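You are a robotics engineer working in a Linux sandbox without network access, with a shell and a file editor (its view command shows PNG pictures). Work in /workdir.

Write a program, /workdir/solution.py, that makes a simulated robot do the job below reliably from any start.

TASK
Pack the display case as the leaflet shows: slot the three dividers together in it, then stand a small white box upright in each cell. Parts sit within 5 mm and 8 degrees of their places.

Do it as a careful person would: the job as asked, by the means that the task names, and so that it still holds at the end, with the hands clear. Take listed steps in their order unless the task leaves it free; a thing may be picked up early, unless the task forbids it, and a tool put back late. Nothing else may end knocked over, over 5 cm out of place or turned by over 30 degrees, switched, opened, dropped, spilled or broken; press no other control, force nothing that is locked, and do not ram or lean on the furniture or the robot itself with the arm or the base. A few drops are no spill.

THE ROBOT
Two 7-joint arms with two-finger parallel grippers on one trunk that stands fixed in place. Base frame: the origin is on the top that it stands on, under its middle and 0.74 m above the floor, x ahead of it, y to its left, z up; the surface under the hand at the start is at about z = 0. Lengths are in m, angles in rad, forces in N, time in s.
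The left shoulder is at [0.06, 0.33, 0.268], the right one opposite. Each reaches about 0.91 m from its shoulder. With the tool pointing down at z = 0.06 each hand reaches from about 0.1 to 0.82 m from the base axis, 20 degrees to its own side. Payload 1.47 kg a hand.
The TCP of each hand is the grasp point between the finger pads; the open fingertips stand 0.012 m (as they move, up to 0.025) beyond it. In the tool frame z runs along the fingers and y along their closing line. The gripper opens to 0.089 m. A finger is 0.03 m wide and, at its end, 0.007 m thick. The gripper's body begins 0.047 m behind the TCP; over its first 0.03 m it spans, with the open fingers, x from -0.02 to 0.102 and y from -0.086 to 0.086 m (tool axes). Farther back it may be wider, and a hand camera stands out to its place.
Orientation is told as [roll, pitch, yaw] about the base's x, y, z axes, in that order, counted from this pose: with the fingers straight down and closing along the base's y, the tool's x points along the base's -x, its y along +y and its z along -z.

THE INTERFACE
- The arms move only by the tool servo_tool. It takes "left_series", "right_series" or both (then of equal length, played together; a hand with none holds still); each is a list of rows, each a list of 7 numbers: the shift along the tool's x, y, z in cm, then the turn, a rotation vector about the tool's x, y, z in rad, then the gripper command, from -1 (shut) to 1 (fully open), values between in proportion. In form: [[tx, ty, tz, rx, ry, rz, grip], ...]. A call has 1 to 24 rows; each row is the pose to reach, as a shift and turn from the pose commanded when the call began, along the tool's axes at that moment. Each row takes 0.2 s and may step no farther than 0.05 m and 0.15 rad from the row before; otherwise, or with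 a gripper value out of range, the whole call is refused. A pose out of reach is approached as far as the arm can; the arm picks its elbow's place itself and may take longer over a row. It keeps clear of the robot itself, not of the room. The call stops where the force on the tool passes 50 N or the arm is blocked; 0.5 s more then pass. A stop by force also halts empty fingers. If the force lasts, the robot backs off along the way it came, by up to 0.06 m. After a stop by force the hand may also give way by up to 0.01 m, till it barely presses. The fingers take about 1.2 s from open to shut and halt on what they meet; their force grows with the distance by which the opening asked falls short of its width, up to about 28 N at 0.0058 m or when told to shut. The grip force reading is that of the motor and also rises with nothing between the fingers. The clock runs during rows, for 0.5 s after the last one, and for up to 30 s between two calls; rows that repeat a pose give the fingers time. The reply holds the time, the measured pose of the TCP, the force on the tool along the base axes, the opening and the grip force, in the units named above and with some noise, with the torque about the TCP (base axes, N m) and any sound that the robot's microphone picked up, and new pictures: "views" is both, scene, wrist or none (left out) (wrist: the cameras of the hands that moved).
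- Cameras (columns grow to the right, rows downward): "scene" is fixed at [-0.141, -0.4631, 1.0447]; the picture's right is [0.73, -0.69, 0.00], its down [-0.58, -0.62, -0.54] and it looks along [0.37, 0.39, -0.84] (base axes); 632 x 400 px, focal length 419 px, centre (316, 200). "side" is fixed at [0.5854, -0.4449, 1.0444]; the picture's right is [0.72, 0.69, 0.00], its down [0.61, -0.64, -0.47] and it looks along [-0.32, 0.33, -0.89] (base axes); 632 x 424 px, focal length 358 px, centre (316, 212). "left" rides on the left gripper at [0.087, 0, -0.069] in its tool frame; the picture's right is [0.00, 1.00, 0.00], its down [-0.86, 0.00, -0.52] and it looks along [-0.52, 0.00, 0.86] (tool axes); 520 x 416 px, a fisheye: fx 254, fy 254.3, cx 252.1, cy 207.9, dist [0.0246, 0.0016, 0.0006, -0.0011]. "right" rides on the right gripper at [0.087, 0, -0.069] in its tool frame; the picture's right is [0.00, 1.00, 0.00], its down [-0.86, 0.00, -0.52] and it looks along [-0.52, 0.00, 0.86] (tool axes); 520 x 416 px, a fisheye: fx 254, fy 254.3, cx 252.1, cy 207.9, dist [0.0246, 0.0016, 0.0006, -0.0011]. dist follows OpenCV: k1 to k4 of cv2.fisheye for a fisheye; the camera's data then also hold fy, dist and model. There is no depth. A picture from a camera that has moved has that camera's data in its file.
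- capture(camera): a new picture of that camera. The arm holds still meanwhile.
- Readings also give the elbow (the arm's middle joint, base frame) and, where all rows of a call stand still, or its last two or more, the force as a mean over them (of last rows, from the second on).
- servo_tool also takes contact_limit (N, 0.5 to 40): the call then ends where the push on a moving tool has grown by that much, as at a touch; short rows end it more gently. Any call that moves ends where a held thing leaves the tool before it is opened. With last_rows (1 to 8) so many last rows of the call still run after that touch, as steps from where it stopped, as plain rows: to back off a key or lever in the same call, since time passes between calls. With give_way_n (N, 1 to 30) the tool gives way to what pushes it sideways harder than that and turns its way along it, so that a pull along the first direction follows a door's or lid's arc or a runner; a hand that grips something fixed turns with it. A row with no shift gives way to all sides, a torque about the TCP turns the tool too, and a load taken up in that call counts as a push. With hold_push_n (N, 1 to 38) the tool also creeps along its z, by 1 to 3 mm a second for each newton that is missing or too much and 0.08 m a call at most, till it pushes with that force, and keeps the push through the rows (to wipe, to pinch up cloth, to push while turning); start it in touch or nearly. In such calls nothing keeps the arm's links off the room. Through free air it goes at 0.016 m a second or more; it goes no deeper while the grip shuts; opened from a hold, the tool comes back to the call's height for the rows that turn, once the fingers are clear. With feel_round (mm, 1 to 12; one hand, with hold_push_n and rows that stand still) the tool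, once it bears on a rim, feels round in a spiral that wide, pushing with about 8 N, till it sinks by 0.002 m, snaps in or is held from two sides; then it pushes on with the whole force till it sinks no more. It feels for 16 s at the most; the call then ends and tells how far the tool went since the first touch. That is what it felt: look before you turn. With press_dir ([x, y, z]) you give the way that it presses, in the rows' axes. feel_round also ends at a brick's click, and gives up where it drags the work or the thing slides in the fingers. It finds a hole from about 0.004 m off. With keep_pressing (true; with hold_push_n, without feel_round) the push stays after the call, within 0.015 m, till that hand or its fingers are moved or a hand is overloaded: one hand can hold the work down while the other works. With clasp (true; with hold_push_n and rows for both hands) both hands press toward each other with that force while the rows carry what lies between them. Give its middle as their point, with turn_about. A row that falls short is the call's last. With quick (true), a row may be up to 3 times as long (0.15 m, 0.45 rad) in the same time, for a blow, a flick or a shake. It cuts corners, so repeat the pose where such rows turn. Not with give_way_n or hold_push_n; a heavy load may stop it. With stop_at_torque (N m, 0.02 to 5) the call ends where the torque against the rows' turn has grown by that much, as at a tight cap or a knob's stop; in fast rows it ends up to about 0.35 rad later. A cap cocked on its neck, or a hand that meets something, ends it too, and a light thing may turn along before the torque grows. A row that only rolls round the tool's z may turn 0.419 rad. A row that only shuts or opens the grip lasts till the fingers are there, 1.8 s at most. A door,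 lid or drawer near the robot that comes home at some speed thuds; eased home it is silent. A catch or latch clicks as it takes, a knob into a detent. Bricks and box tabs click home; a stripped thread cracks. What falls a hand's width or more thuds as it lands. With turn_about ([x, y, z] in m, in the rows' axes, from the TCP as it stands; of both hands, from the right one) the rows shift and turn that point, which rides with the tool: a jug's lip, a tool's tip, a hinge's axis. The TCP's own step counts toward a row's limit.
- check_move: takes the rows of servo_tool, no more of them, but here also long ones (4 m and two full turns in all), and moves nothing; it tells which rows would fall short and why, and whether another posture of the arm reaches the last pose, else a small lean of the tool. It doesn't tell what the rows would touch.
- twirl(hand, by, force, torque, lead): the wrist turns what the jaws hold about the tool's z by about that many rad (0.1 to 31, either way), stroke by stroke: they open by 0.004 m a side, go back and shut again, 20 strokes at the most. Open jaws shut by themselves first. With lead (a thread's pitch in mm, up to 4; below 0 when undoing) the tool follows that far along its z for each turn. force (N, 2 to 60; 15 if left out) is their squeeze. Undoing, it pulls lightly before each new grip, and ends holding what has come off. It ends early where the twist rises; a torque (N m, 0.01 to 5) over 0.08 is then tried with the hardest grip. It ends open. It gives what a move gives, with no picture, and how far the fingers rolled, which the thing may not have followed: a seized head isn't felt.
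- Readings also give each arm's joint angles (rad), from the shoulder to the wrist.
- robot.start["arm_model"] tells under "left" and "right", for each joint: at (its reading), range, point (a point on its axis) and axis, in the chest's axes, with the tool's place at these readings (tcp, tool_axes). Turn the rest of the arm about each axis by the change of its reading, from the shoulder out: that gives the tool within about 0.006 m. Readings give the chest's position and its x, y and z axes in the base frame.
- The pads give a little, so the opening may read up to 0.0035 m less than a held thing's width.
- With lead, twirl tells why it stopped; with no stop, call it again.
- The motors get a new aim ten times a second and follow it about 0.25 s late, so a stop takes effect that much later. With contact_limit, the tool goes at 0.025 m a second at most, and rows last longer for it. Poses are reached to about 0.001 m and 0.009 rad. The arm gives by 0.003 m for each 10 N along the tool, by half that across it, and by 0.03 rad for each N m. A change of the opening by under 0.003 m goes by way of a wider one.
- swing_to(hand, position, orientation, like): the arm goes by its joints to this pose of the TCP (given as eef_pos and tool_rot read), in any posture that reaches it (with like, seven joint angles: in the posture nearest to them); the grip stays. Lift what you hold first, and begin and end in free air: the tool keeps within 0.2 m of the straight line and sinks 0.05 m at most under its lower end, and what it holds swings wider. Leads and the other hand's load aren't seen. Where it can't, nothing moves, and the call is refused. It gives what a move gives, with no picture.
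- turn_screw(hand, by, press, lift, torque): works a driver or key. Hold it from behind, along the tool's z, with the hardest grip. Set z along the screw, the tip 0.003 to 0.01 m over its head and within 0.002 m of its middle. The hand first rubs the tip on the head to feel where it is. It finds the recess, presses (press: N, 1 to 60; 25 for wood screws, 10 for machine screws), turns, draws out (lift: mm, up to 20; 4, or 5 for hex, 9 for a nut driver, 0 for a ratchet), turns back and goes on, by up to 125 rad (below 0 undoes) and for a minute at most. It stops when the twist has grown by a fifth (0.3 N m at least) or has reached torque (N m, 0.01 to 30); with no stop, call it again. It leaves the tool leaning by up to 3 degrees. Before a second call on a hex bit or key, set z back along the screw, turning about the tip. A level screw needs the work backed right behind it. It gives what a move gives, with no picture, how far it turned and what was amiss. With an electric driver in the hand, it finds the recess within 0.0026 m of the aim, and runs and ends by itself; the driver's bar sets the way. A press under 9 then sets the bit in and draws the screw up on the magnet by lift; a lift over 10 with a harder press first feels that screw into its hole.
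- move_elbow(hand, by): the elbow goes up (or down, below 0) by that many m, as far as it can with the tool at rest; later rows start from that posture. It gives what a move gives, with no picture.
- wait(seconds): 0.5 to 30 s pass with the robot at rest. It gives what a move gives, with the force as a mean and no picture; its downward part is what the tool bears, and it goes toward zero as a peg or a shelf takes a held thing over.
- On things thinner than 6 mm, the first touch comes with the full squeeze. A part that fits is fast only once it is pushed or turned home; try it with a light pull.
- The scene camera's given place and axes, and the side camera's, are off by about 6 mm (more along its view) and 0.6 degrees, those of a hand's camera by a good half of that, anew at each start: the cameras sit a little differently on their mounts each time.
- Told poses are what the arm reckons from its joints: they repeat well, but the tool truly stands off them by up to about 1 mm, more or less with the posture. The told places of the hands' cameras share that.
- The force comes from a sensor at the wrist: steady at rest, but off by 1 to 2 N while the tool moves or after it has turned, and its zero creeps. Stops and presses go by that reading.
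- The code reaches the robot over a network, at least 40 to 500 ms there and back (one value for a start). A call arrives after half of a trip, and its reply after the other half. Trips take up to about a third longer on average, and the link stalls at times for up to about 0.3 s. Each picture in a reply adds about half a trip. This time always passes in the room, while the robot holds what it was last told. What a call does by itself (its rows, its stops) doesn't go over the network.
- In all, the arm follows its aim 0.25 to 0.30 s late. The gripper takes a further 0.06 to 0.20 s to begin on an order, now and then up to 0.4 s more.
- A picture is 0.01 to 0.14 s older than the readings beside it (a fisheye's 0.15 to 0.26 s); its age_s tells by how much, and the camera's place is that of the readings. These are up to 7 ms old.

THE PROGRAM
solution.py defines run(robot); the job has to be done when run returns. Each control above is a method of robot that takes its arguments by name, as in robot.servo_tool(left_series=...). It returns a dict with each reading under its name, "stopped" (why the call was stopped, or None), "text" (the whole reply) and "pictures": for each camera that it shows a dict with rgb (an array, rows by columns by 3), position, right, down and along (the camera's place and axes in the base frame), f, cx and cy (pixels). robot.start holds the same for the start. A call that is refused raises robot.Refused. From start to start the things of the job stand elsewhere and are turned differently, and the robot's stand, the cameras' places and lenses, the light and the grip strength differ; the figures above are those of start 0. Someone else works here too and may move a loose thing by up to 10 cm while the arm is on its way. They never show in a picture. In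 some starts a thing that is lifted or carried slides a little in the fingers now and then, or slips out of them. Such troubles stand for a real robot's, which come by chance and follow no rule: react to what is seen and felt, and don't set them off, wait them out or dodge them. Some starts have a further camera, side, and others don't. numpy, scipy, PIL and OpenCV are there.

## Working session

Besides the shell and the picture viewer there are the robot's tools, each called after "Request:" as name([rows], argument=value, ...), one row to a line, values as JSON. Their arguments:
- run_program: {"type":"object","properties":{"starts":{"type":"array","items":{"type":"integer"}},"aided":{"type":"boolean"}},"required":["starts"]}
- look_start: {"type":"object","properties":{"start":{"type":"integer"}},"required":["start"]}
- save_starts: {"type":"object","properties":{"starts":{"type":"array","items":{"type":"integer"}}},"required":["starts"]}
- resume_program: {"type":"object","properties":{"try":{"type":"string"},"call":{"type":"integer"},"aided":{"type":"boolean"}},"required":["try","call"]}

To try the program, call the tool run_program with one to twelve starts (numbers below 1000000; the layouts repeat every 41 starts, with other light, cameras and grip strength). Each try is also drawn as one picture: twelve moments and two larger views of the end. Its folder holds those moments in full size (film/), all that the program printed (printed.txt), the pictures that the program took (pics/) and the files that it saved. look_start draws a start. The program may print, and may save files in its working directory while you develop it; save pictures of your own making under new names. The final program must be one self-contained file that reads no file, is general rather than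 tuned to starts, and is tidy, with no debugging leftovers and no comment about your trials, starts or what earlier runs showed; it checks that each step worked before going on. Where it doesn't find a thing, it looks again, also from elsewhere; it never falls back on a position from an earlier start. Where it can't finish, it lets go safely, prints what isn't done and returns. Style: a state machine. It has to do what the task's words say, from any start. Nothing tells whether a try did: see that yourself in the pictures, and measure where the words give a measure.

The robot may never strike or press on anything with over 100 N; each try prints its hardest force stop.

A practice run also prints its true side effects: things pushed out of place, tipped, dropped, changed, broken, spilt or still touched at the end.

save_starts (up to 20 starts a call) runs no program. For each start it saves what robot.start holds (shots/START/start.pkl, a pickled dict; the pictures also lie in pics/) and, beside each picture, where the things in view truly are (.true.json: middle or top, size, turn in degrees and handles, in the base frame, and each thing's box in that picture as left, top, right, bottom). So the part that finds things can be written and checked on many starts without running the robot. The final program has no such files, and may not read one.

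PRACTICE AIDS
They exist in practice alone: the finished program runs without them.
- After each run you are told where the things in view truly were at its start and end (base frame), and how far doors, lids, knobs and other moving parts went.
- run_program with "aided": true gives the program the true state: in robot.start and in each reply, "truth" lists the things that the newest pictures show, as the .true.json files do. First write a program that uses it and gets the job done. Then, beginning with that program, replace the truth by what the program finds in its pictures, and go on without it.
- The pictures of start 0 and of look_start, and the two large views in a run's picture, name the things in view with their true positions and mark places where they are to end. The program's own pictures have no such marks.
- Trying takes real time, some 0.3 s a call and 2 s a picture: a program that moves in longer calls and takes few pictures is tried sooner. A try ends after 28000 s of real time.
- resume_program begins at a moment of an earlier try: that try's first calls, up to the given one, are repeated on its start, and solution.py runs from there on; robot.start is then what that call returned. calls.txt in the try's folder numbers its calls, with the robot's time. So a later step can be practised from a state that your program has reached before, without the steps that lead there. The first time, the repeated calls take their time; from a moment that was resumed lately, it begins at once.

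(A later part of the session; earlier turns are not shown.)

```bash
cd /workdir/dev; cat p3_plan.py; cat build.sh; cat spy.py; cat ed.py
```

```text
# ------------------------------------------------------------------------------ planning

MAST = np.array([(0.03, 0, 0.085, 0.04), (0, 0, 0.03, 0.045), (-0.07, 0, 0.085, 0.04)]
                + [(*point, 0.024) for point in np.linspace((0, 0, 0.1), (-0.19, 0, 0.75), 20)])
CARRY_FLOOR = 0.145     # the lowest that a load's underside travels
TRAVEL_HEIGHT = 0.19    # the lowest that an empty hand travels


@dataclass
class Transfer:
    """One way to take a part and put it somewhere."""
    arm: Arm
    part: Thing
    grasp: np.ndarray   # the tool's pose in the part's frame
    goal: np.ndarray    # the part's pose when put down
    cost: float
    packs: bool = True  # False if the part is only stood elsewhere

    @property
    def key(self):
        return self.arm, self.part, *self.grasp.round(3).flat, *self.goal[:2, 0].round()


class Bench:
    """What is known to stand on the bench, and the ways round it."""

    def __init__(self, arms):
        self.arms = arms
        self.things = []

    def all(self, kind, packed=None):
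        return [t for t in self.things if kind in t.kind and packed in (None, t.packed)]

    @property
    def case(self):
        return next(iter(self.all("case")), None)

    @property
    def packing(self):
        """The case and what is in it."""
        return [thing for thing in self.things if thing.packed or thing is self.case]

    def other(self, arm):
        return next(a for a in self.arms if a is not arm)

    def room(self, balls, skip=()):
        """The least gap between the balls and the things, the mast and the back board."""
        points, radii = balls[:, :3], balls[:, 3]
        gaps = [thing.distance(points) for thing in self.things if thing not in skip]
        if self.case:
            gaps.append(self.case.middle[0] + BOARD_BEHIND_CASE - points[:, 0])
        return min([ball_gap(balls, MAST)] + [(gap - radii).min() for gap in gaps])

    def leeway(self, arm, pose, joints, opening, load=None, skip=()):
        """The least gap round the arm, its hand and its load (balls in the tool frame)."""
        links = arm.link_balls(joints)
        hand = placed_balls(pose, hand_balls(opening))
        moving = np.r_[links[3:], hand]
        other = self.other(arm).parked_balls
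        gap = min(self.room(moving, skip), ball_gap(moving, other) - 0.018, ball_gap(hand, links[:6]) - 0.014)
        if load is not None:
            load = placed_balls(pose, load)
            gap = min(gap, self.room(load, skip), ball_gap(load, np.r_[links, other]))
        return gap

    def ways(self, arm, start, end):
        """Paths from `start` to `end`, shortest first; each turns the hand the way its wrist allows."""
        a, b = start[:3, 3], end[:3, 3]
        headings = []
        for pose in (start, end):
            nominal = arm.azimuth(pose[:3, 3]) + arm.span_and_roll(pose)[1]
            headings.append(nominal + wrap(yaw_of(pose) - nominal))
        tilts = [inverse(upright(pose[:3, 3], yaw_of(pose))) @ pose for pose in (start, end)]
        z = (a[2] + b[2]) / 2
        vias = [[]] + [[(x, (a[1] + b[1]) / 2, z)] for x in (0.2, 0.27, 0.34, 0.41)]
        vias += [[(x, a[1], a[2]), (x, b[1], b[2])] for x in (0.27, 0.34, 0.41)]
        vias += [[(b[0], a[1], z)], [(a[0], b[1], z)]]
        for radius in (0.27, 0.34, 0.44):
            angles = np.linspace(arm.azimuth(a), arm.azimuth(b), 4)
            vias.append([(*(arm.shoulder[:2] + radius * np.array([np.cos(t), np.sin(t)])), z) for t in angles])
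        lines = [np.array([a, *via, b]) for via in vias]
        lengths = [np.r_[0, np.cumsum(np.linalg.norm(np.diff(line, axis=0), axis=1) + 1e-6)] for line in lines]
        for line, length in sorted(zip(lines, lengths), key=lambda pair: pair[1][-1]):
            for window in ((0, 1), (0.3, 0.7), (0.5, 1), (0, 0.5)):
                turning = abs(headings[1] - headings[0]) / (window[1] - window[0])
                path = []
                for share in np.linspace(0, 1, 2 + int(max(length[-1] / 0.04, turning / 0.13)))[1:]:
                    position = [np.interp(share * length[-1], length, axis) for axis in line.T]
                    turned = np.interp(share, window, (0, 1))
                    path.append(upright(position, np.interp(turned, (0, 1), headings)) @ between(*tilts, turned))
                yield path

    def routes(self, arm, start, joints, end, opening, load=None, skip=()):
        """The clear paths from `start` to `end`."""
        last = arm.elbow_up(end)
        if last is None:
            return
        at_start, at_end = (self.leeway(arm, pose, q, opening, load, skip) for pose, q in ((start, joints), (end, last)))
        needed = min(0.015, at_start - 0.003, at_end - 0.003)
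        for path in self.ways(arm, start, end) if at_end > 0 else ():
            q = joints
            for pose in path:
                q = arm.solve(pose, q)
                if q is None or abs(q[6]) > 3.0 or self.leeway(arm, pose, q, opening, load, skip) < needed:
                    break
            else:
                yield path

    def column_cost(self, arm, part, grasp, pose, opening, skip):
        """What it costs to hold `part` at `pose` and straight above it, up to carrying height."""
        low = pose @ grasp
        high = lifted(part, pose) @ grasp
        cost = arm.strain(low) + arm.strain(high)
        if not np.isfinite(cost):
            return np.inf
        gap = np.inf
        for share in (0, 0.5, 1):
            tool = between(low, high, share)
            joints = arm.elbow_up(tool)
            if joints is None:
                return np.inf
            gap = min(gap, self.leeway(arm, tool, joints, opening, skip=skip))
        return cost + 3 * max(0, 1 - gap / 0.015) ** 2 if gap > 0 else np.inf

    def pickups(self, part):
        """The (arm, grasp, cost) by which `part` can be lifted from where it stands, cheapest first."""
        options = [(arm, grasp, cost + self.column_cost(arm, part, grasp, part.pose, approach_opening(part), [part]))
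                   for arm in self.arms for grasp, cost in grasps(part)]
        return sorted((option for option in options if np.isfinite(option[2])), key=lambda option: option[2])

    def cheapest_transfer(self, part, goal, pickups, barred):
        """The cheapest way to bring `part` to `goal`, either end first, or None."""
        best, least = None, np.inf
        for (arm, grasp, cost), pose in itertools.product(pickups, (goal, goal @ HALF_TURN)):
            option = Transfer(arm, part, grasp, pose, cost)
            if cost < least and option.key not in barred:
                option.cost += self.column_cost(arm, part, grasp, pose, 2 * part.half[1], [part, *self.packing])
                if option.cost < least:
                    best, least = option, option.cost
        return best


def ball_gap(first, second):
    distances = np.linalg.norm(first[:, None, :3] - second[None, :, :3], axis=2)
    return (distances - first[:, None, 3] - second[None, :, 3]).min()


def lifted(part, pose):
    return at_height(pose, CARRY_FLOOR + part.half[2])


def load_balls(part, grasp):
    points = carry(inverse(grasp), part.skin())
    return np.c_[points, np.zeros(len(points))]


def approach_opening(part):
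    return 2 * part.half[1] + 0.020


def grasps(part):
    """Tool poses that pinch the top of `part`, with their costs.

    A long divider is taken off its middle, where the fingers would land on the short one.
    """
    depth = 0.022 if part.kind == "box" else 0.030
    offsets = {"box": (0, -0.02, 0.02), "short divider": (0, 0.052), "long divider": (0.03, 0.05)}
    for end, offset, lean in itertools.product((0, np.pi), offsets[part.kind], (0, 0.2, -0.2, 0.4)):
        z = part.half[2] - depth + fingertip(2 * part.half[1]) * np.cos(lean) + FINGER_WIDTH / 2 * abs(np.sin(lean))
        grasp = upright((0, 0, 0), end) @ tool_pose((offset - 0.012 * np.sin(lean), 0, z), 0, lean)
        yield grasp, 2.5 * abs(lean) + 2 * abs(offset) / part.half[0]


def view_pose(target, heading, lean, distance):
    """The tool pose from which the hand's camera sees `target` clear of the fingers."""
    pose = tool_pose(target, heading, lean)
    return pose @ frame(-CAMERA_PLACE - distance * np.array([-np.sin(0.28), 0, np.cos(0.28)]))

cd /workdir/dev; cat p1_geometry.py p2_arm.py p3_plan.py p4_vision.py p5_job.py $@ > ../solution.py; python -m py_compile ../solution.py && wc -l ../solution.py


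# ---- development only
import pickle,time,traceback
np.set_printoptions(precision=1,suppress=True,linewidth=220)
LOG=[];OUT=[];CUR={'tag':''};_print=print
def say(*a): OUT.append(' '.join(str(x) for x in a))
def print(*a): say('>>>',*a);_print(*a)
def _things(T):
    out=[]
    for t in T or []:
        k={'display case':'case','small white box':'box'}.get(t['name'],t['name'])
        if k in SIZES: out.append(Thing(k,upright(t['centre'],np.radians(t['yaw']))));out[-1].tilt=t['tilt']
    return out
class Spy:
    def __init__(s,r): s.r=r;s.start=r.start;s.Refused=r.Refused
    def __getattr__(s,n):
        def call(**k):
            try: r=getattr(s.r,n)(**k)
            except s.Refused as e: say('   refused',n,str(e)[:150]);raise
            if r.get('truth'): CUR['truth']=r['truth']
            if n=='check_move':
                if 'short' in r['text']: say('   check:',r['text'][:30],r['text'].partition('(')[2][:90])
            elif n=='capture':
                J=CUR['job'];a=[a for a in J.arms if a.name==k['camera']][0];p=dict(r['pictures'][a.name]);p['png']=cv2.imencode('.png',p.pop('rgb'))[1]
                LOG.append(dict(tag=CUR['tag'],name=a.name,pic=p,truth=r.get('truth'),mount=a.camera_mount,cal=a.camera_error,things=[(t.kind,t.pose,t.packed) for t in J.bench.things],part=J.transfer and (J.part.kind,J.part.pose),grasp=J.hold and J.hold.grasp,rd={k:v for k,v in a.readings.items() if k not in('pictures','truth','text','arm_model')}))
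            else:
                h=k.get('hand') or('left' if 'left_series' in k else 'right')
                if r.get('stopped'): say('   stop',r['stopped'][11:75],np.array(r[h+'_eef_pos'])*1e3,'F',r[h+'_force'],'M',r[h+'_moment'])
            if r.get('heard'): say('   HEARD',r['heard'])
            return r
        return call
_update=Hold.update
def _u(s,v):
    a=_update(s,v);sl=np.r_[s.slide[:3]*1e3,np.degrees(s.slide[3:])]
    if a<.75 or np.abs(sl-getattr(s,'last',0)).max()>1.2: say(f'   hold #{len(LOG)-1} {a:.2f}',sl)
    s.last=sl;return a
Hold.update=_u
def _near(kind,p):
    c=[t for t in _things(CUR.get('truth')) if t.kind==kind]
    return min(c,key=lambda t:np.linalg.norm(t.middle-p)) if c else None
def _rel(a,b): d=inverse(a)@b;return np.r_[d[:3,3]*1e3,np.degrees(wrap(yaw_of(d),np.pi))]
def _wrap(name):
    f=getattr(Job,name)
    def g(J):
        CUR['tag']=name;t0=time.time();r=f(J);a=J.arm;pre=f"{a.readings['clock']:.0f} #{len(LOG)-1} {name}"
        if name=='calibrate_cameras': say(pre,*[np.r_[b.camera_error[:3]*1e3,np.degrees(b.camera_error[3:6])*10,b.camera_error[6]*1e3] for b in J.arms],J.bench.case.middle*1e3,round(np.degrees(yaw_of(J.bench.case.pose)),2))
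        if name in('find_parts','search'): say(pre,[(t.kind[:2],*(t.middle[:2]*1e3).round().astype(int).tolist()) for t in J.bench.things if not t.packed])
        if name=='choose' and r==J.approach: t=J.transfer;say(pre,J.place.name,t.arm.name,f'cost {t.cost:.1f} lean {np.arcsin(t.grasp[2,0]):.1f} off {t.grasp[0,3]*1e3:.0f}',t.part.middle[:2]*1e3,'' if t.packs else 'RELAY')
        if name=='verify':
            C=J.bench.case;t=_near(J.part.kind,J.part.middle);c=_near('case',C.middle)
            say('  ',pre,'seen',_rel(C.pose@J.place.pose,J.part.pose),*(('true',_rel(c.pose@J.place.pose,t.pose),t.tilt) if t and c else ()),'div',*[_rel(C.pose@p.pose,p.part.pose)[1::2] for p in J.places[:3] if p.part])
        return r
    setattr(Job,name,g)
for _n in 'raise_hands survey find_case calibrate_cameras find_parts search choose approach grip lift bring set_down align insert release verify inspect recover finish press straighten'.split():
    if hasattr(Job,_n): _wrap(_n)
def run(robot):
    t0=time.time()
    try:
        CUR['job']=J=Job(Spy(robot));J.run()
    except Exception: say(traceback.format_exc());raise
    finally:
        say('real s',round(time.time()-t0),'cpu',round(time.process_time()));pickle.dump(LOG,open('log.pkl','wb'));open('out.txt','w').write('\n'.join(OUT)+'\n')
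def sub(f,*pairs):
    s=open(f).read()
    for a,b in pairs:
        assert s.count(a)==1,(f,a,s.count(a))
        s=s.replace(a,b)
    open(f,'w').write(s)
def cut(f,a,b,new):
    s=open(f).read();assert s.count(a)==1,(f,a,s.count(a));i=s.index(a);j=s.index(b,i) if b else len(s)
    open(f,'w').write(s[:i]+new+s[j:])
```

```bash
cd /workdir/dev; cat p4_vision.py
```

```text
# ------------------------------------------------------------------------------ pictures

FLUTE_PITCH = 0.0076    # of the wavy layer that shows in the card's cut edges
STRIPE_SIDE = 0.0165    # the two pink stripes on a box's top, from its middle
BOX_ROUNDING = 0.002
CARDS = ("short divider", "long divider", "stand")


class View:
    """A picture from a hand's camera, with the place that it was taken from."""

    def __init__(self, picture, arm):
        self.rgb = picture["rgb"].astype(np.float32) + 4
        self.usual_red = np.median(self.rgb[..., 0])
        self.arm, self.tool = arm, arm.pose
        self.focus = np.array([picture["f"], picture["fy"]])
        self.centre = np.array([picture["cx"], picture["cy"]])
        self.distortion = np.r_[picture["dist"][::-1], 1]
        self.clear = self.clear_of_hand(arm.opening)

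    @property
    def pose(self):
        return self.tool @ self.arm.camera_mount @ frame(self.arm.camera_error[:3], self.arm.camera_error[3:6])

    @property
    def eye(self):
        return self.pose[:3, 3]

    def pixels(self, points):
        local = carry(inverse(self.pose), points)
        radius = np.maximum(np.hypot(local[..., 0], local[..., 1]), 1e-9)
        angle = np.minimum(np.arctan2(radius, local[..., 2]), 1.5)
        scale = angle * np.polyval(self.distortion, angle ** 2) / radius
        return self.centre + self.focus * (1 + self.arm.camera_error[6]) * local[..., :2] * scale[..., None]

    def clear_of_hand(self, opening):
        """2 where the picture shows the room, 1 on the gripper, 0 outside the lens's circle."""
        lens, mask = np.zeros(self.rgb.shape[:2], np.uint8), np.full(self.rgb.shape[:2], 2, np.uint8)
        cv2.circle(lens, self.centre.astype(int).tolist(), int(1.06 * self.focus[0]), 1, -1)
        tip, pad = fingertip(opening), opening / 2
        solids = [[(x, y, z) for x in (-0.02, 0.03) for y in (-0.05, 0, 0.05) for z in (-0.058, -0.07)]]
        finger = ((-0.001, -0.002), (0.009, -0.002), (-0.001, 0.06), (0.016, 0.04))
        links = ((0, 0.04), (0.028, 0.042), (0.05, 0.09), (-0.01, 0.09))
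        for side, outline in itertools.product((-1, 1), (finger, links)):
            solids.append([(x, side * (pad + y), tip - z) for x in (-0.017, 0.017) for y, z in outline])
        for solid in solids:
            cv2.fillConvexPoly(mask, cv2.convexHull(self.pixels(carry(self.tool, solid)).astype(np.int32)), 1)
        return (lens * mask).astype(np.float32)

    def blurred(self, width):
        view = copy.copy(self)
        view.rgb = cv2.GaussianBlur(self.rgb, (0, 0), width)
        return view

    def sample(self, points, hiders=()):
        """The colours at a table of points, and whether each point is in sight."""
        pixels = self.pixels(points).astype(np.float32)
        before_fingers = (points - self.tool[:3, 3]) @ self.tool[:3, 0] > 0.02
        seen = cv2.remap(self.clear, pixels, None, cv2.INTER_LINEAR) + before_fingers > 1.99
        for thing in hiders:
            seen &= ~thing.hides(points, self.eye)
        return np.maximum(cv2.remap(self.rgb, pixels, None, cv2.INTER_LINEAR), 4), seen


def ramp(values, low, high):
    return np.clip((values - low) / (high - low), 0, 1)


def brownness(colours):
    red, green, blue = np.moveaxis(colours, -1, 0)
    return ramp(blue / red, 0.82, 0.7) * ramp(blue / green, 0.93, 0.86) * ramp(green / red, 1.02, 0.95)


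def pinkness(colours):
    return np.log(colours[..., 0] / colours[..., 1])


def lattice(*axes):
    return np.array(list(itertools.product(*axes)), float)


# ------------------------------------------------------------------------------ finding things
# A likeness tells, for each of many upright poses, how much (0 to 1) a view looks as if the
# thing stood there. `look(probes)` gives the colours at points of the thing's own frame.


def outline_probes(half_length, half_width, margin):
    """Three points by each side of a rectangle, `margin` outside it."""
    shares = np.array([-0.65, 0, 0.65])
    return np.r_[lattice((-half_length - margin, half_length + margin), shares * half_width, [0]),
                 lattice((-half_width - margin, half_width + margin), shares * half_length, [0])[:, (1, 0, 2)]]


def lighter_inside(inside, outside):
    sides = ramp(inside[..., 0] / outside[..., 0], 1.04, 1.3).reshape(-1, 4, 3).mean(axis=2)
    return 0.75 * sides.mean(axis=1) + 0.25 * sides.min(axis=1)


def case_likeness(look, half):
    inside, outside = (brownness(look(outline_probes(*half[:2], margin) + UP * half[2])) for margin in (-0.007, 0.005))
    return (inside * (1 - outside)).mean(axis=1) * brownness(look(outline_probes(*half[:2] / 2, 0) + UP * half[2])).mean(axis=1)


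def leaflet_likeness(look, half):
    """Judged by its lower half, since its top is mostly out of the picture."""
    def border(margin):
        return look(np.r_[lattice((-half[0] - margin, half[0] + margin), [0], half[2] * np.array([-0.85, -0.5, -0.15])),
                          lattice(np.linspace(-0.9, 0.9, 6) * half[0], [0], [-half[2] - margin])])

    outside = border(0.012)
    sheet = look(lattice(np.linspace(-0.9, 0.9, 6) * half[0], [0], half[2] * np.array([-0.9, -0.5, -0.1])))
    light = ramp(sheet[..., 0] / np.median(outside[..., 0], axis=1, keepdims=True), 1.1, 1.4).mean(axis=1)
    return lighter_inside(border(-0.012), outside) * ramp(light, 0.2, 0.75)


def box_likeness(look, half):
    inside, outside = (look(outline_probes(*half[:2], margin) + UP * half[2]) for margin in (-0.005, 0.004))
    lengthwise = np.linspace(-0.045, 0.045, 4)
    stripes, plain = (look(lattice(lengthwise, (-y, y), half[2:])) for y in (STRIPE_SIDE, 0.006))
    glare = ramp(plain[..., 1], 250, 257)
    striped = np.maximum(ramp(pinkness(stripes) - pinkness(plain), 0.005, 0.04), 0.6 * glare).mean(axis=1)
    white = ramp(np.ptp(np.log(plain[..., 0] / plain[..., 2]), axis=1), 0.35, 0.2) * (1 - brownness(plain).mean(axis=1))
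    return white * np.sqrt(lighter_inside(inside, outside) * striped)


def divider_likeness(look, half):
    lengthwise = np.linspace(-1, 1, 8) * (half[0] - 0.005)

    def brown(xs, y, heights):
        return [brownness(look(lattice(xs, [side * y], heights))) for side in (-1, 1)]

    face = np.maximum(*brown(lengthwise, 0.001, (0, half[2] - 0.004))).mean(axis=1)
    beside = np.minimum(*brown(lengthwise, 0.006, half[2:])).mean(axis=1)
    beyond = np.maximum(*brown((-half[0] - 0.007, half[0] + 0.007), 0.001, [half[2] - 0.004])).mean(axis=1)
    return face ** 2 * (1 - 0.7 * beside) * (1 - 0.5 * beyond)


def stand_likeness(look, _half):
    return np.mean([divider_likeness(lambda probes, y=y: look(probes + (0, y, 0)), np.array(SIZES[kind]) / 2)
                    for kind, y in STAND_SLOTS], axis=0)


LIKENESSES = {"case": case_likeness, "leaflet": leaflet_likeness, "box": box_likeness, "stand": stand_likeness,
              "short divider": divider_likeness, "long divider": divider_likeness}


def standing(kind, place):
    """The thing as it stands on the bench or in its stand at (x, y, yaw)."""
    lean = LEAFLET_LEAN if kind == "leaflet" else 0
    z = SIZES[kind][2] / 2 * np.cos(lean) + (STAND_FLOOR if kind in CARDS else 0)
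    return Thing(kind, upright((*place[:2], z), place[2]) @ frame(rotvec=(-lean, 0, 0)))


def likeness(kind, places, views, hiders):
    """The likeness over all views for each place (x, y, yaw); near, steep and whole views count most."""
    model = standing(kind, (0, 0, 0))
    total, weights = np.zeros(len(places)), np.full(len(places), 0.1)
    middles = np.c_[places[:, :2], np.full(len(places), model.middle[2] + model.half[2] * (kind != "leaflet"))]
    for view in views:
        way = view.eye - middles
        shown = np.flatnonzero(unit(way) @ view.pose[:3, 2] < -0.5)
        sights = []

        def look(probes):
            x, y, z = carry(model.pose, probes).T
            spots = places[shown, :1] + 1j * places[shown, 1:2] + np.exp(1j * places[shown, 2:]) * (x + 1j * y)
            colours, seen = view.sample(np.dstack(np.broadcast_arrays(spots.real, spots.imag, z)))
            sights.append(seen)
            return colours

        if len(shown):
            score = LIKENESSES[kind](look, model.half)
            weight = ramp(np.hstack(sights).mean(axis=1), 0.6, 1) ** 3
            weight *= unit(way[shown])[:, 2] ** 2 / np.linalg.norm(way[shown], axis=1)
            for thing in hiders:
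                weight *= ~thing.hides(middles[shown], view.eye)
            total[shown] += weight * score
            weights[shown] += weight
    return total / weights


def likely_spots(kind, spots, views, hiders):
    """The spots (x, y) where the views best agree on the colour of the thing's middle."""
    model = standing(kind, (0, 0, 0))
    if kind in CARDS:
        probes = lattice([0], [0], (0, 0.02, 0.04))
    else:
        probes = lattice((-0.012, 0.012), (-0.012, 0.012), [model.half[2] * (kind != "leaflet")])
    points = np.c_[spots, np.full(len(spots), model.middle[2])][:, None] + probes
    total, count = np.zeros(len(spots)), np.ones(len(spots))
    for view, chunk in itertools.product(views, np.array_split(np.arange(len(spots)), 1 + len(spots) // 30000)):
        colours, seen = view.sample(points[chunk], hiders)
        brown = brownness(colours)
        fits = brown if kind not in ("box", "leaflet") else ramp(colours[..., 0] / view.usual_red, 0.9, 2) * (1 - brown)
        total[chunk] += (fits * seen).sum(axis=1)
        count[chunk] += seen.sum(axis=1)
    return spots[np.argsort(-total / count)[:700 if kind in CARDS else 1500]]


def find(kind, views, known, most, least=0.5):
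    """Up to `most` things of a kind that stand clear of the known ones: [(likeness, thing)], best first."""
    pitch = 0.01 if kind in ("case", "leaflet") else 0.005
    hiders = [thing for thing in known if thing.kind == "leaflet"]
    spots = lattice(np.arange(-0.1, 0.85, pitch), np.arange(-0.95, 0.95, pitch))
    for thing in known:
        spots = spots[thing.distance(np.c_[spots, np.full(len(spots), 0.07)]) > 0.015]
    spots = likely_spots(kind, spots, views, hiders)
    yaws = np.linspace(-np.pi, 0, 36, endpoint=False)
    scores = np.array([likeness(kind, np.c_[spots, np.full(len(spots), yaw)], views, hiders) for yaw in yaws])
    places, scores = np.c_[spots, yaws[scores.argmax(axis=0)]], scores.max(axis=0)
    found = []
    for _ in range(most + 6):
        if scores.max() < least / 2:
            break
        place = places[scores.argmax()]
        scores[np.linalg.norm(spots - place[:2], axis=1) < 0.025] = 0
        for step in (0.6 * pitch, 0.4 * pitch, 0.2 * pitch):
            trials = place + lattice(*[range(-2, 3)] * 3) * step * (1, 1, 2 / SIZES[kind][0])
            results = likeness(kind, trials, views, hiders)
            place = trials[results >= 0.97 * results.max()].mean(axis=0)
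        found.append((results.max(), standing(kind, place)))
    return without_overlaps([pair for pair in found if pair[0] >= least], known)[:most]


def without_overlaps(found, known):
    kept = []
    for score, thing in sorted(found, key=lambda pair: -pair[0]):
        spine = carry(thing.pose, lattice(np.linspace(-0.6, 0.6, 9) * thing.half[0], [0], [0]))
        if all(other.distance(spine).min() > 0.012 for other in known + [t for _, t in kept]):
            kept.append((score, thing))
    return kept


# ------------------------------------------------------------------------------ measuring
# A mark is a short straight piece of a thing's outline or pattern. Its response rates each
# place across it, from right to left; above 1 means that the mark shows there.


def steps(profile, spacing, blur=0.0007):
    """The height of the step at each place of a profile."""
    return ndimage.gaussian_filter1d(profile, blur / spacing, axis=0, order=1, mode="nearest") * 2.5 * blur / spacing


def card_edge(colours, _along, spacing):
    """Card, whether light or dark, gives way to something that isn't brown."""
    profile = colours.mean(axis=0)
    strangeness = profile @ (-0.5, 0, 1)
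    inside, outside = (np.roll(strangeness / profile.mean(axis=1), round(way / spacing)) for way in (0.002, -0.002))
    return steps(strangeness, spacing) * ramp(inside, 0.4, 0.3) * ramp(outside, 0.15, 0.4) / 6


def card_end(colours, _along, spacing):
    """A card seen edge on ends: the colour along its line becomes that of its surroundings."""
    strangeness = ndimage.gaussian_filter1d(colours @ (-0.5, 0, 1), 1, axis=0)
    beside = np.maximum(strangeness[0], strangeness[-1])
    return steps(np.clip(strangeness.min(axis=0) / np.maximum(beside, 10), 0, 1), spacing) / 0.25


def flutes(colours, along, spacing):
    """A cut edge of the card is light and dark by turns."""
    shade = colours.sum(axis=-1)
    window = np.hanning(len(along) + 2)[1:-1]
    shade = shade - np.average(shade, axis=0, weights=window)
    wave = (window * np.exp(2j * np.pi * along / FLUTE_PITCH)) @ shade / window.sum()
    return ndimage.gaussian_filter1d(np.abs(wave), 0.0012 / spacing, mode="nearest") / 3


def box_edge(colours, _along, spacing):
    return -steps(colours.mean(axis=0) @ (1.3, 0, -0.5), spacing) / 8


def stripe(colours, _along, spacing):
    rise, half_width = steps(pinkness(colours.mean(axis=0)), spacing), round(0.0035 / spacing)
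    return np.minimum(np.roll(rise, half_width), -np.roll(rise, -half_width)) / 0.015


@dataclass
class Mark:
    response: object
    middle: np.ndarray
    along: np.ndarray
    length: float

    @property
    def left(self):
        return np.cross(UP, self.along)


def marks_along(response, start, end, length):
    start, end = np.array(start, float), np.array(end, float)
    whole = np.linalg.norm(end - start)
    count = max(1, round(whole / length))
    return [Mark(response, start + (end - start) * (k + 0.5) / count, unit(end - start), whole / count)
            for k in range(count)]


def marks_of(thing, eye):
    """The marks, in the thing's frame, that show from `eye`; the thing lies to their right."""
    x, y, z = thing.half
    eye = carry(inverse(thing.pose), eye)
    marks = []
    for s in (-1, 1):
        if thing.kind == "case":
            marks += marks_along(card_edge, (s * 0.008, s * y, z), (s * (x - 0.004), s * y, z), 0.02)
            marks += marks_along(card_edge, (-s * (x - 0.004), s * y, z), (-s * 0.008, s * y, z), 0.02)
            marks += marks_along(card_edge, (s * x, s * (y - 0.004), z), (s * x, -s * (y - 0.004), z), 0.02)
        elif thing.kind == "box":
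            marks += marks_along(stripe, (-0.05, s * STRIPE_SIDE, z), (0.05, s * STRIPE_SIDE, z), 0.02)
            side, end = rounded_edge(y, z, s * eye[1], eye[2]), rounded_edge(x, z, s * eye[0], eye[2])
            marks += marks_along(box_edge, (-s * 0.05, s * side[0], side[1]), (s * 0.05, s * side[0], side[1]), 0.033)
            marks += marks_along(box_edge, (s * end[0], s * 0.012, end[1]), (s * end[0], -s * 0.012, end[1]), 0.012)
            if s * eye[0] > x + 0.015 and not thing.packed:
                marks += marks_along(box_edge, (s * x, s * 0.012, 0.002 - z), (s * x, -s * 0.012, 0.002 - z), 0.012)
        elif thing.packed:
            marks += marks_along(flutes, (s * 0.003, 0, z), (s * (x - 0.004), 0, z), 0.027)
        else:
            if s * eye[1] < y:
                marks += marks_along(card_edge, (-s * (x - 0.004), s * y, z), (s * (x - 0.004), s * y, z), 0.016)
            lower_corner = -z + 0.005 if thing.kind == "long divider" else 0.005
            corner = (s * x, 0, z if s * eye[0] < x else lower_corner)
            marks.append(Mark(card_end, np.array(corner), np.array([0, -s, 0]), 0.010))
    return marks


def rounded_edge(half, top, eye_out, eye_up):
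    """Where on a box's rounded top edge the light top seems to end: (outward, upward)."""
    angle = np.clip(np.arctan2(eye_up - top, half - eye_out), 0, np.pi / 2)
    return half - BOX_ROUNDING * (1 - np.sin(angle)), top - BOX_ROUNDING * (1 - np.cos(angle))


def sight(view, thing, reach, hiders):
    """Seeks the thing's marks, all together, within `reach` of where they should be: [(mark, pixel)]."""
    spacing = 0.00025
    across = np.arange(-reach - 0.006, reach + 0.006, spacing)
    hiders = [other for other in hiders if other is not thing and other.distance(thing.middle) < 0.3]
    marks = marks_of(thing, view.eye)
    shifts = np.linspace(-reach, reach, 1 + 2 * round(reach / 0.001))
    changes = lattice(shifts, shifts, shifts / thing.half[0])
    responses, offsets, votes = [], [], -20 * np.linalg.norm(changes[:, :2], axis=1)
    for mark in marks:
        along = np.linspace(-0.5, 0.5, 2 + int(mark.length / 0.0007)) * mark.length
        points = carry(thing.pose, mark.middle + across[:, None] * mark.left + along[:, None, None] * mark.along)
        colours, seen = view.sample(points)
        seen = seen.all(axis=0) & view.sample(points[[0, -1]], hiders)[1].all(axis=0)
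        responses.append(np.maximum(mark.response(colours, along, spacing), 0) * ndimage.binary_erosion(seen, iterations=6))
        offsets.append(changes @ (*mark.left[:2], mark.middle @ mark.along))
        votes = votes + np.interp(offsets[-1], across, np.log1p(responses[-1] ** 2))
    found = []
    for mark, response, offset in zip(marks, responses, offsets):
        k = np.clip(np.argmax(response * (np.abs(across - offset[votes.argmax()]) < 0.0015 + reach / 8)), 1, len(across) - 2)
        before, peak, after = response[k - 1:k + 2]
        if peak > max(1, before, after) and min(before, after) > 0:
            place = across[k] + spacing * (after - before) / (4 * peak - 2 * before - 2 * after)
            found.append((mark, view.pixels(carry(thing.pose, mark.middle + place * mark.left))))
    return found


def misses(view, pose, sightings):
    """By how many pixels the marks of a thing at `pose` miss their sightings."""
    if not sightings:
        return np.zeros(0)
    middles, alongs, pixels = map(np.array, zip(*[(mark.middle, mark.along, pixel) for mark, pixel in sightings]))
    expected = view.pixels(carry(pose, middles))
    way = unit(view.pixels(carry(pose, middles + 0.001 * alongs)) - expected)
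    return way[:, 0] * (pixels - expected)[:, 1] - way[:, 1] * (pixels - expected)[:, 0]


def best_fit(residuals, spreads):
    """The changes, each expected within its spread, that best do away with the residuals (pixels)."""
    spreads = np.array(spreads)

    def without_strays(scaled):
        errors = residuals(scaled * spreads)
        return np.r_[2 * np.sign(errors) * np.sqrt(np.log1p((errors / 0.7) ** 2)), scaled]

    rough = least_squares(lambda scaled: np.r_[residuals(scaled * spreads), 0.3 * scaled], 0 * spreads, loss="soft_l1")
    return least_squares(without_strays, rough.x).x * spreads


def nudged(pose, change):
    return pose @ upright((change[0], change[1], 0), change[2])


def measure(thing, view, reach, hiders, spreads=(0.005, 0.005, 0.05)):
    """Moves an upright thing to where the view shows it; gives the marks that agree with that."""
    expected = thing.pose
    for within in (reach, 0.6 * reach, 0.002):
        sightings = sight(view, thing, within, hiders)
        thing.pose = nudged(expected, best_fit(lambda change: misses(view, nudged(expected, change), sightings), spreads))
    return [mark for (mark, _), miss in zip(sightings, misses(view, thing.pose, sightings)) if abs(miss) < 2]


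def calibrate(views, case, hiders):
    """Finds, from several views of the case, its pose and how their camera sits on its mount.

    Gives the number of marks that agree with the result.
    """
    arm = views[0].arm
    for reach in (0.014, 0.003):
        sightings = [sight(view, case, reach, hiders) for view in views]

        def residuals(change):
            arm.camera_error = change[3:]
            return np.concatenate([misses(v, nudged(case.pose, change), s) for v, s in zip(views, sightings)])

        change = best_fit(residuals, [0.01, 0.01, 0.1, 0.003, 0.003, 0.005, 0.007, 0.007, 0.007, 0.003])
        errors = residuals(change)
        case.pose = nudged(case.pose, change)
    return np.sum(np.abs(errors) < 1)


# ------------------------------------------------------------------------------ the part in the hand

SLIDE_LIMITS = (-0.012, -0.0015, -0.024, -0.3, -0.02), (0.012, 0.0015, 0.012, 0.3, 0.02)


class Hold:
    """A part in the fingers, watched for sliding by comparing its pattern with the picture of the grip."""

    def __init__(self, part, view):
        self.part = part
        self.grasp = self.first_grasp = inverse(part.pose) @ view.tool
        x, _, z = part.half
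        near = np.sign(self.grasp[0, 0])
        pinch = near * self.grasp[0, 3]
        if part.kind == "box":
            top = np.arange(pinch - 0.03, x - BOX_ROUNDING, 0.001)
            path = np.r_[lattice(top, [z]), lattice([x], np.arange(z - 0.01, -z + 0.015, -0.003))]
            across, self.stride, self.blur = np.linspace(-0.0215, 0.0215, 24), 0.003, 1.8
        else:
            path = lattice(np.arange(max(-x, pinch - 0.07), x + 0.009, 0.001), [z])
            across, self.stride, self.blur = (-0.001, 0, 0.001), 0.0015, 0.8
        self.points = np.array([[(near * along, side, height) for side in across] for along, height in path])
        self.shown = ((np.abs(path[:, 0] - pinch + 0.003) > 0.022) | (part.kind == "box"))[:, None, None]
        self.pattern = self.patterns(view.blurred(self.blur), np.zeros((1, 5)))[0]

    def slid(self, slide):
        """The part's pose in the tool frame after a shift (x, y, z) and a turn (y, z) round the pinch."""
        pinch = frame(self.first_grasp[:3, 3])
        return inverse(self.first_grasp) @ pinch @ frame(slide[:3], (0, *slide[3:])) @ inverse(pinch)

    def patterns(self, view, slides):
        """For each slide the fine detail, free of shadows, that the view shows where the part would be."""
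        points = np.array([carry(view.tool @ self.slid(slide), self.points.reshape(-1, 3)) for slide in slides])
        colours = view.sample(points)[0].reshape(-1, *self.points.shape) + 8
        detail = np.log(colours.sum(axis=-1, keepdims=True))
        detail -= ndimage.gaussian_filter1d(detail, 3, axis=1)
        if self.part.kind == "box":
            detail = np.concatenate([detail, 2 * pinkness(colours)[..., None]], axis=-1)
            detail -= detail.mean(axis=2, keepdims=True)
            detail -= 0.7 * ndimage.gaussian_filter1d(detail, 5, axis=1)
        return unit((np.tanh(detail / 0.3) * self.shown).reshape(len(slides), -1))

    def polish(self, view, slide, scale):
        """Gauss-Newton steps from `slide`; gives the agreement and the slide that they end with."""
        for share in (0.5, 0.5, 0.3, 0.3, 0.2, 0.2, 0.1, 0.1, 0.1, 0.1):
            probes = np.diag(scale * share)
            slopes = (self.patterns(view, slide + probes) - self.patterns(view, slide - probes)).T / 2
            step = np.linalg.lstsq(slopes, self.pattern - self.patterns(view, [slide])[0], rcond=None)[0] @ probes
            trials = np.clip(slide + np.outer((0, 0.5, 1, 2, 4), step), *SLIDE_LIMITS)
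            agreements = self.patterns(view, trials) @ self.pattern
            slide = trials[agreements.argmax()]
        return agreements.max(), slide

    def update(self, view):
        """Finds how the part now sits in the fingers; gives how well its pattern agrees with that (up to 1)."""
        view = view.blurred(self.blur)
        scale = self.stride * np.array([1, 0.6, 1, 20, 15])
        slides = lattice(*[np.arange(np.ceil(low / s), high // s + 1) * s for low, high, s in zip(*SLIDE_LIMITS, scale)])
        scores = np.concatenate([self.patterns(view, chunk) @ self.pattern
                                 for chunk in np.array_split(slides, 1 + len(slides) // 200)])
        results = [self.polish(view, np.zeros(5), scale)]
        for _ in range(6):
            slide = slides[scores.argmax()]
            scores[np.all(np.abs(slides - slide) < 2.5 * scale, axis=1)] = -1
            results.append(self.polish(view, slide, scale))
        agreement, self.slide = max(results, key=lambda result: result[0] - 3 * abs(result[1][0]))
        self.results = results
        self.grasp = inverse(self.slid(self.slide))
        return agreement
```

```bash
cd /workdir/dev; cat p5_job.py
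```

```text
# ------------------------------------------------------------------------------ the job

SURVEYS = ([(angle, 0.36, 0.42, 0.3) for angle in (1.1, 0.45, -0.2, -0.85)],
           [(angle, 0.27, 0.44, 0.1) for angle in (1.5, 0.7, -0.1, -0.9)],
           [(angle, 0.42, 0.46, 0.5) for angle in (0.9, 0.4, -0.1, -0.6)])
# Turn of the hand, its lean, the camera's distance, and the point of the case that it looks at.
CALIBRATION_VIEWS = ((-1.9, 0, 0.20, (0, 0)), (-0.9, 0.4, 0.25, (0.04, 0)), (0, 0, 0.19, (-0.04, 0)),
                     (0.9, -0.15, 0.30, (0, 0)), (1.9, 0.15, 0.21, (0, 0)))
# Where to aim, along and across, when a part has not gone in.
SECOND_AIMS = 0.0012 * np.array([(0, 0), (0, 0), (0, 1), (0, -1), (1, 0), (-1, 0), (1, 1), (-1, -1)])
MOST_SETBACKS = 25


@dataclass(eq=False)
class Place:
    """Where a part belongs; `pose` is in the frame of the case, whose y points away from the robot."""
    name: str
    kind: str
    pose: np.ndarray
    part: Thing = None


def packing_order():
    def place(name, kind, x=0.0, y=0.0, yaw=0.0):
        return Place(name, kind, upright((x, y, CARD + (SIZES[kind][2] - SIZES["case"][2]) / 2), yaw))

    rows = {"far": ROW_PITCH, "near": -ROW_PITCH, "middle": 0}
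    columns = {"left": -COLUMN_PITCH / 2, "right": COLUMN_PITCH / 2}
    return ([place("the short divider", "short divider", yaw=np.pi / 2)]
            + [place(f"the {row} long divider", "long divider", y=rows[row] / 2) for row in ("far", "near")]
            + [place(f"the {row} {column} box", "box", columns[column], rows[row]) for row in rows for column in columns])


class Job:
    """The state machine. Each state is a method that does one step, checks it and returns the next state."""

    def __init__(self, robot):
        readings = dict(robot.start)
        self.robot = robot
        self.arms = [Arm(robot, name, readings) for name in ("right", "left")]
        self.bench = Bench(self.arms)
        self.places = packing_order()
        self.views = []
        self.surveys = self.setbacks = 0
        self.calibrated = False
        self.stand = None
        self.barred = set()     # transfers that the arms turned out unable to make
        self.place = self.transfer = self.hold = self.goal = None
        self.misses = 0

    def run(self):
        state = self.raise_hands
        while state:
            try:
                state = state()
            except (Setback, self.robot.Refused) as setback:
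                print(f"Setback: {setback}")
                self.setbacks += 1
                state = self.recover if self.setbacks < MOST_SETBACKS else self.finish

    @property
    def part(self):
        return self.transfer.part

    # states: getting to know the bench

    def raise_hands(self):
        for arm in self.arms:
            arm.move(at_height(arm.aim, max(SWING_HEIGHT + 0.01, arm.aim[2, 3])))
        for arm in sorted(self.arms, key=lambda arm: -abs(arm.pose[1, 3])):
            arm.swing(arm.parking)
        return self.survey

    def survey(self):
        self.views = []
        for arm in self.arms:
            self.use(arm)
            arm.asked_opening = FULL_OPENING
            for viewpoint in SURVEYS[self.surveys % len(SURVEYS)]:
                if self.travel(arm.outward(*viewpoint)):
                    self.views.append(arm.look())
        self.surveys += 1
        return self.find_parts if self.calibrated else self.find_case

    def find_case(self):
        self.bench.things = [thing for _, thing in find("case", self.views, [], 1)]
        self.bench.things += [thing for _, thing in find("leaflet", self.views, self.bench.things, 1, 0.65)]
        if len(self.bench.things) < 2 and self.surveys < len(SURVEYS):
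            return self.survey
        return self.calibrate_cameras if self.bench.case else self.finish

    def calibrate_cameras(self):
        case = self.bench.case
        for arm in self.arms[::-1]:
            self.use(arm)
            for turn, lean, distance, spot in CALIBRATION_VIEWS:
                target = carry(case.pose, (*spot, case.half[2]))
                pose = view_pose(target, arm.azimuth(target) + turn, lean, distance)
                if self.travel(at_height(pose, max(pose[2, 3], TRAVEL_HEIGHT))):
                    self.views.append(arm.look())
            if calibrate([view for view in self.views if view.arm is arm], case, self.bench.things) < 80:
                raise Setback(f"the {arm.name} camera does not show the rim of the case well enough")
        self.calibrated = True
        return self.find_parts

    def find_parts(self):
        self.add_found_parts(self.views)
        if any(self.missing(kind) for kind in PARTS) and self.surveys < len(SURVEYS):
            return self.survey
        return self.choose

    def search(self):
        """Looks from higher up at where a part was expected, and over the whole bench if that fails."""
        target = self.part.middle
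        self.bench.things.remove(self.part)
        self.arm.asked_opening = FULL_OPENING
        views = [self.arm.look() for turn, lean in ((-0.6, 0.3), (0.6, 0.6))
                 if self.travel(view_pose(target, self.arm.azimuth(target) + turn, lean, 0.38))]
        for box in self.bench.all("box", packed=False):
            near = views and np.linalg.norm(box.middle - target) < 0.2
            if near and likeness("box", np.array([(*box.middle[:2], yaw_of(box.pose))]), views, [])[0] < 0.5:
                self.bench.things.remove(box)
        if views:
            self.add_found_parts(views)
        self.surveys = 0
        return self.survey if self.missing(self.part.kind) else self.choose

    # states: fetching a part

    def choose(self):
        """Picks the part and the grasp for the next place, so that the later places can be served as well."""
        places = [place for place in self.places if not place.part]
        if not places:
            return self.inspect
        self.place = places[0]
        parts = self.bench.all(self.place.kind, packed=False)
        if not parts:
            return self.finish
        pickups = [self.bench.pickups(part) for part in parts]
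        options = [[self.cheapest(part, self.bench.case.pose @ place.pose, ways) for part, ways in zip(parts, pickups)]
                   for place in places[:len(parts)]]
        costs = np.array([[option.cost if option else 100 for option in row] for row in options], float)
        costs[0] *= 1.5
        self.transfer = options[0][linear_sum_assignment(costs)[1][0]] or self.relay(parts, pickups)
        if not self.transfer:
            self.barred.clear()
            raise Setback(f"no arm can bring {self.place.name}")
        return self.approach

    def approach(self):
        transfer, part = self.transfer, self.part
        self.use(transfer.arm)
        self.arm.asked_opening = approach_opening(part)
        if self.travel(lifted(part, part.pose) @ transfer.grasp):
            if not self.spot_part(0.012):
                self.setbacks += 1
                print(f"The {part.kind} is not where it was.")
                return self.search if self.setbacks < MOST_SETBACKS else self.finish
            if self.rehearse():
                return self.grip
        self.barred.add(transfer.key)
        return self.choose

    def grip(self):
        arm, part, grasp = self.arm, self.part, self.transfer.grasp
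        if not arm.move(shifted(part.pose @ grasp, 0.05 * UP)) or not self.spot_part(0.005):
            raise Setback(f"the {part.kind} is not under the hand")
        if not arm.move(shifted(part.pose @ grasp, 0.04 * UP), part.pose @ grasp, step=0.005, contact_limit=5):
            self.barred.add(self.transfer.key)
            raise Setback(f"the fingers did not get down round the {part.kind}")
        arm.settle(part.pose @ grasp)
        arm.set_opening(0)
        view = arm.look()
        if not arm.grips(part):
            raise Setback(f"the fingers closed to {1000 * arm.opening:.0f} mm, not on the {part.kind}")
        part.pose = upright(part.middle, yaw_of(view.tool @ inverse(grasp)))
        measure(part, view, 0.004, [], (0.002, 0.002, 0.0002))
        self.hold, self.misses = Hold(part, view), 0
        return self.lift

    def lift(self):
        start = self.arm.aim
        self.arm.move(shifted(start, 0.03 * UP), step=0.012)
        self.check_grip()
        self.arm.move(lifted(self.part, self.part.pose) @ self.hold.grasp)
        self.check_hold()
        return self.bring

    def bring(self):
        if not self.travel(lifted(self.part, self.transfer.goal) @ self.hold.grasp):
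            self.check_grip()
            self.barred.add(self.transfer.key)
            raise Setback(f"no way to carry the {self.part.kind}")
        return self.align if self.transfer.packs else self.set_down

    def set_down(self):
        """Stands the held part on the bench or in the stand."""
        self.check_hold()
        end = self.transfer.goal @ self.hold.grasp
        self.arm.move(shifted(end, 0.125 * UP))
        self.arm.settle(shifted(end, 0.125 * UP))
        self.arm.move(shifted(end, -0.003 * UP), step=0.005, contact_limit=5)
        self.part.pose = self.transfer.goal
        self.let_go()
        return self.choose

    # states: packing it

    def align(self):
        """Lines the part up just above its place, by what the camera shows of both."""
        arm = self.arm
        above = max(thing.middle[2] + thing.half[2] for thing in self.bench.packing) + 0.012 + self.part.half[2]
        for _ in range(5):
            view = self.check_hold()
            self.measure_packing(view)
            self.goal = self.free_pose() @ frame((*SECOND_AIMS[self.misses], 0))
            distance, angle = apart(view.tool @ inverse(self.hold.grasp), at_height(self.goal, above))
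            aim = at_height(self.goal, above) @ self.hold.grasp
            if distance < 0.0012 and angle < 0.012:
                break
            arm.move(aim, step=0.015, rest=1)
            arm.settle(aim)
        return self.insert

    def insert(self):
        arm, part = self.arm, self.part
        seat = self.goal @ self.hold.grasp
        start = at_height(seat, arm.aim[2, 3])
        end = shifted(seat, self.last_height(seat) * UP)
        for stage in (start, *(shifted(seat, height * UP) for height in (0.092, 0.05)), end):
            if not arm.move(stage, step=0.003, contact_limit=4):
                break
            if stage is not end:
                arm.settle(stage)
        self.check_hold()
        lacking = (arm.pose @ inverse(self.hold.grasp))[2, 3] - self.goal[2, 3]
        if lacking < (0.04 if part.kind == "box" else 0.012):
            return self.release
        self.misses += 1
        print(f"{self.place.name.capitalize()} stopped {1000 * lacking:.0f} mm short.")
        arm.move(at_height(arm.aim, start[2, 3]), step=0.01)
        if self.misses == len(SECOND_AIMS):
            raise Setback(f"{self.place.name} does not go in")
        return self.align

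    def release(self):
        self.part.pose, self.part.packed, self.place.part = self.goal, True, self.part
        self.barred.clear()
        self.let_go()
        return self.verify

    def verify(self):
        view = self.arm.look()
        self.measure_packing(view)
        if not self.sits(self.place, view):
            print(f"{self.place.name.capitalize()} does not look right.")
        return self.choose

    def inspect(self):
        return self.finish

    # states: trouble, and the end

    def recover(self):
        """Frees the hand: a part that it still holds goes back to where it came from."""
        if not self.calibrated:
            return self.survey
        if self.hold and self.arm.grips(self.part) and self.transfer.goal is not self.part.pose:
            self.rise()
            self.transfer = Transfer(self.arm, self.part, self.hold.grasp, self.part.pose, 0, packs=False)
            return self.bring
        self.let_go()
        return self.choose

    def finish(self):
        try:
            self.let_go()
            self.park()
        except (Setback, self.robot.Refused) as setback:
            print(f"Setback: {setback}")
        undone = [place.name for place in self.places if not place.part]
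        print("Not in place: " + ", ".join(undone) + "." if undone else "The case is packed.")

    # moves

    def use(self, arm):
        """One arm works at a time; the other waits behind the bench's edge."""
        if arm is not self.arm:
            self.park()
            self.arm = arm

    def park(self):
        arm = self.arm
        if apart(arm.pose, arm.parking)[0] < 0.02:
            return
        if not arm.may_swing(arm.aim):
            gate = arm.outward(arm.side * arm.azimuth(arm.aim[:3, 3]), 0.33, SWING_HEIGHT + 0.02)
            self.travel(gate @ frame(rotvec=(0, 0, -np.clip(arm.span_and_roll(arm.aim)[1], -1.5, 1.5))))
        if not self.travel(arm.parking):
            raise Setback(f"the {arm.name} arm cannot get out of the way")

    def travel(self, end):
        """Takes the hand, with what it holds, to `end` by a clear way; tells whether it got there."""
        arm = self.arm
        if not np.isfinite(arm.strain(end)):
            return False
        if not self.hold and arm.may_swing(arm.aim) and arm.may_swing(end) and arm.swing(end):
            return True
        path = next(filter(arm.can_follow, self.routes(arm.aim, end, self.hold and self.hold.grasp)), None)
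        if path is None or not arm.move(*path, step=0.048):
            return False
        if not self.hold and np.abs(arm.elbow_up(end) - arm.joints).max() > 0.35:
            arm.swing(end)
        return True

    def routes(self, start, end, grasp):
        """A few clear paths; with a grasp, for the hand with the part in it."""
        arm = self.arm
        if grasp is None:
            routes = self.bench.routes(arm, start, arm.joints, end, max(arm.opening, arm.asked_opening))
        else:
            load = load_balls(self.part, grasp)
            routes = self.bench.routes(arm, start, arm.joints, end, 2 * self.part.half[1], load, [self.part])
        return itertools.islice(routes, 10)

    def rehearse(self):
        """Asks the robot whether it can make the whole transfer, before anything is touched."""
        part, grasp, goal = self.part, self.transfer.grasp, self.transfer.goal
        high = lifted(part, part.pose) @ grasp
        return any(self.arm.can_follow([part.pose @ grasp, high, *path, goal @ grasp])
                   for path in self.routes(high, lifted(part, goal) @ grasp, grasp))

    def rise(self):
        arm = self.arm
        top = lifted(self.part, self.part.pose) @ self.transfer.grasp if self.transfer else arm.aim
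        if arm.aim[2, 3] < top[2, 3] - 0.04:
            arm.move(shifted(arm.aim, 0.035 * UP), step=0.01)
        arm.move(at_height(arm.aim, max(arm.aim[2, 3], top[2, 3])))

    def let_go(self):
        """Lowers a held part till it rests on something, opens the fingers and lifts the hand clear."""
        arm = self.arm
        if self.hold and arm.grips(self.part) and not self.part.packed and arm.aim[2, 3] > TRAVEL_HEIGHT:
            arm.move(at_height(arm.aim, 0.08), step=0.005, contact_limit=4)
        if self.transfer:
            arm.set_opening(max(arm.asked_opening, arm.opening + 0.008, 2 * self.part.half[1] + 0.010))
        self.hold = None
        self.rise()

    def last_height(self, seat):
        """How far above `seat` the way down ends: the fingers do not fit in beside a packed box."""
        fingers = placed_balls(seat, hand_balls(2 * self.part.half[1]))
        beside = [box for box in self.bench.all("box", packed=True) if (box.distance(fingers[:, :3]) < fingers[:, 3]).any()]
        lowest = (fingers[:, 2] - fingers[:, 3]).min()
        return max([box.middle[2] + box.half[2] + 0.001 - lowest for box in beside], default=-0.004)

    # checks and measurements

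    def check_grip(self):
        if not self.arm.grips(self.part):
            raise Setback(f"the {self.part.kind} slipped out of the fingers")

    def check_hold(self):
        """Takes a picture and finds in it how the part sits in the fingers."""
        view = self.arm.look()
        self.check_grip()
        if self.hold.update(view) < 0.5:
            raise Setback(f"the {self.part.kind} has slid too far in the fingers")
        return view

    def spot_part(self, reach):
        """Measures the part from above; tells whether it is there."""
        part = copy.copy(self.part)
        marks = measure(part, self.arm.look(), reach, [thing for thing in self.bench.things if thing is not self.part])
        ends = {mark.along[1] for mark in marks if abs(mark.along[1]) > 0.5}
        if len(marks) < 7 or not ends:
            return False
        self.part.pose = part.pose
        return True

    def measure_packing(self, view):
        """Measures the case and its dividers; what is out of sight is taken to have moved with the case."""
        case, hiders = self.bench.case, list(self.bench.things)
        if self.hold:
            hiders[hiders.index(self.part)] = Thing(self.part.kind, view.tool @ inverse(self.hold.grasp))
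        before = case.pose
        measure(case, view, 0.005, hiders, (0.001, 0.001, 0.005))
        for thing in self.bench.all("", packed=True):
            thing.pose = case.pose @ inverse(before) @ thing.pose
        for divider in self.bench.all("divider", packed=True):
            swivel = 0.03 if divider.kind == "long divider" else 0.003
            measure(divider, view, 0.008, hiders, (1e-5, 0.0004, swivel))

    def free_pose(self):
        """The pose that leaves the part the most play in its place."""
        case, pose = self.bench.case, self.place.pose
        if self.place.kind == "box":
            x, y = pose[:2, 3]
            walls = [(side * (case.half[1] - CARD / 2), 0) for side in (-1, 1)]
            for divider in self.bench.all("long divider", packed=True):
                local = inverse(case.pose) @ divider.pose
                turn = wrap(yaw_of(local), np.pi)
                walls.append((local[1, 3] + turn * x, turn))
            middle, turn = np.mean(sorted(walls, key=lambda wall: abs(wall[0] - y))[:2], axis=0)
            pose = upright((x, middle, pose[2, 3]), turn)
        pose = case.pose @ pose
        return min(pose, pose @ HALF_TURN, key=lambda option: apart(option, self.transfer.goal)[1])

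    def sits(self, place, view):
        marks = measure(place.part, view, 0.005, self.bench.things, (0.002, 0.002, 0.03))
        return len(marks) >= 3

    # bookkeeping

    def missing(self, kind):
        return sum(place.kind == kind for place in self.places) - len(self.bench.all(kind))

    def add_found_parts(self, views):
        things = self.bench.things
        if not self.stand:
            for _, self.stand in find("stand", views, things, 1, 0.45):
                things += [Thing(kind, self.stand.pose @ frame((0, y, 0))) for kind, y in STAND_SLOTS]
        for kind in PARTS:
            if self.missing(kind) and (self.stand or kind == "box"):
                things += [thing for _, thing in find(kind, views, things, self.missing(kind))]

    def cheapest(self, part, goal, pickups):
        return self.bench.cheapest_transfer(part, goal, pickups, self.barred)

    def relay(self, parts, pickups):
        """A transfer that stands a box on a free spot which both arms reach."""
        spots = sorted(lattice(np.arange(0.25, 0.52, 0.03), np.arange(-0.3, 0.31, 0.03), [0.03]),
                       key=lambda spot: np.hypot(spot[0] - 0.35, spot[1]))
        free = [spot for spot in spots if all(thing.distance(spot) > 0.1 for thing in [*self.bench.things, self.stand])]
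        options = [self.cheapest(part, standing("box", (*spot[:2], yaw)).pose, ways)
                   for part, ways in zip(parts, pickups) if part.kind == "box" for spot in free[:2] for yaw in (0, np.pi / 2)]
        best = min(filter(None, options), key=lambda option: option.cost, default=None)
        return best and replace(best, packs=False)


def run(robot):
    Job(robot).run()
```

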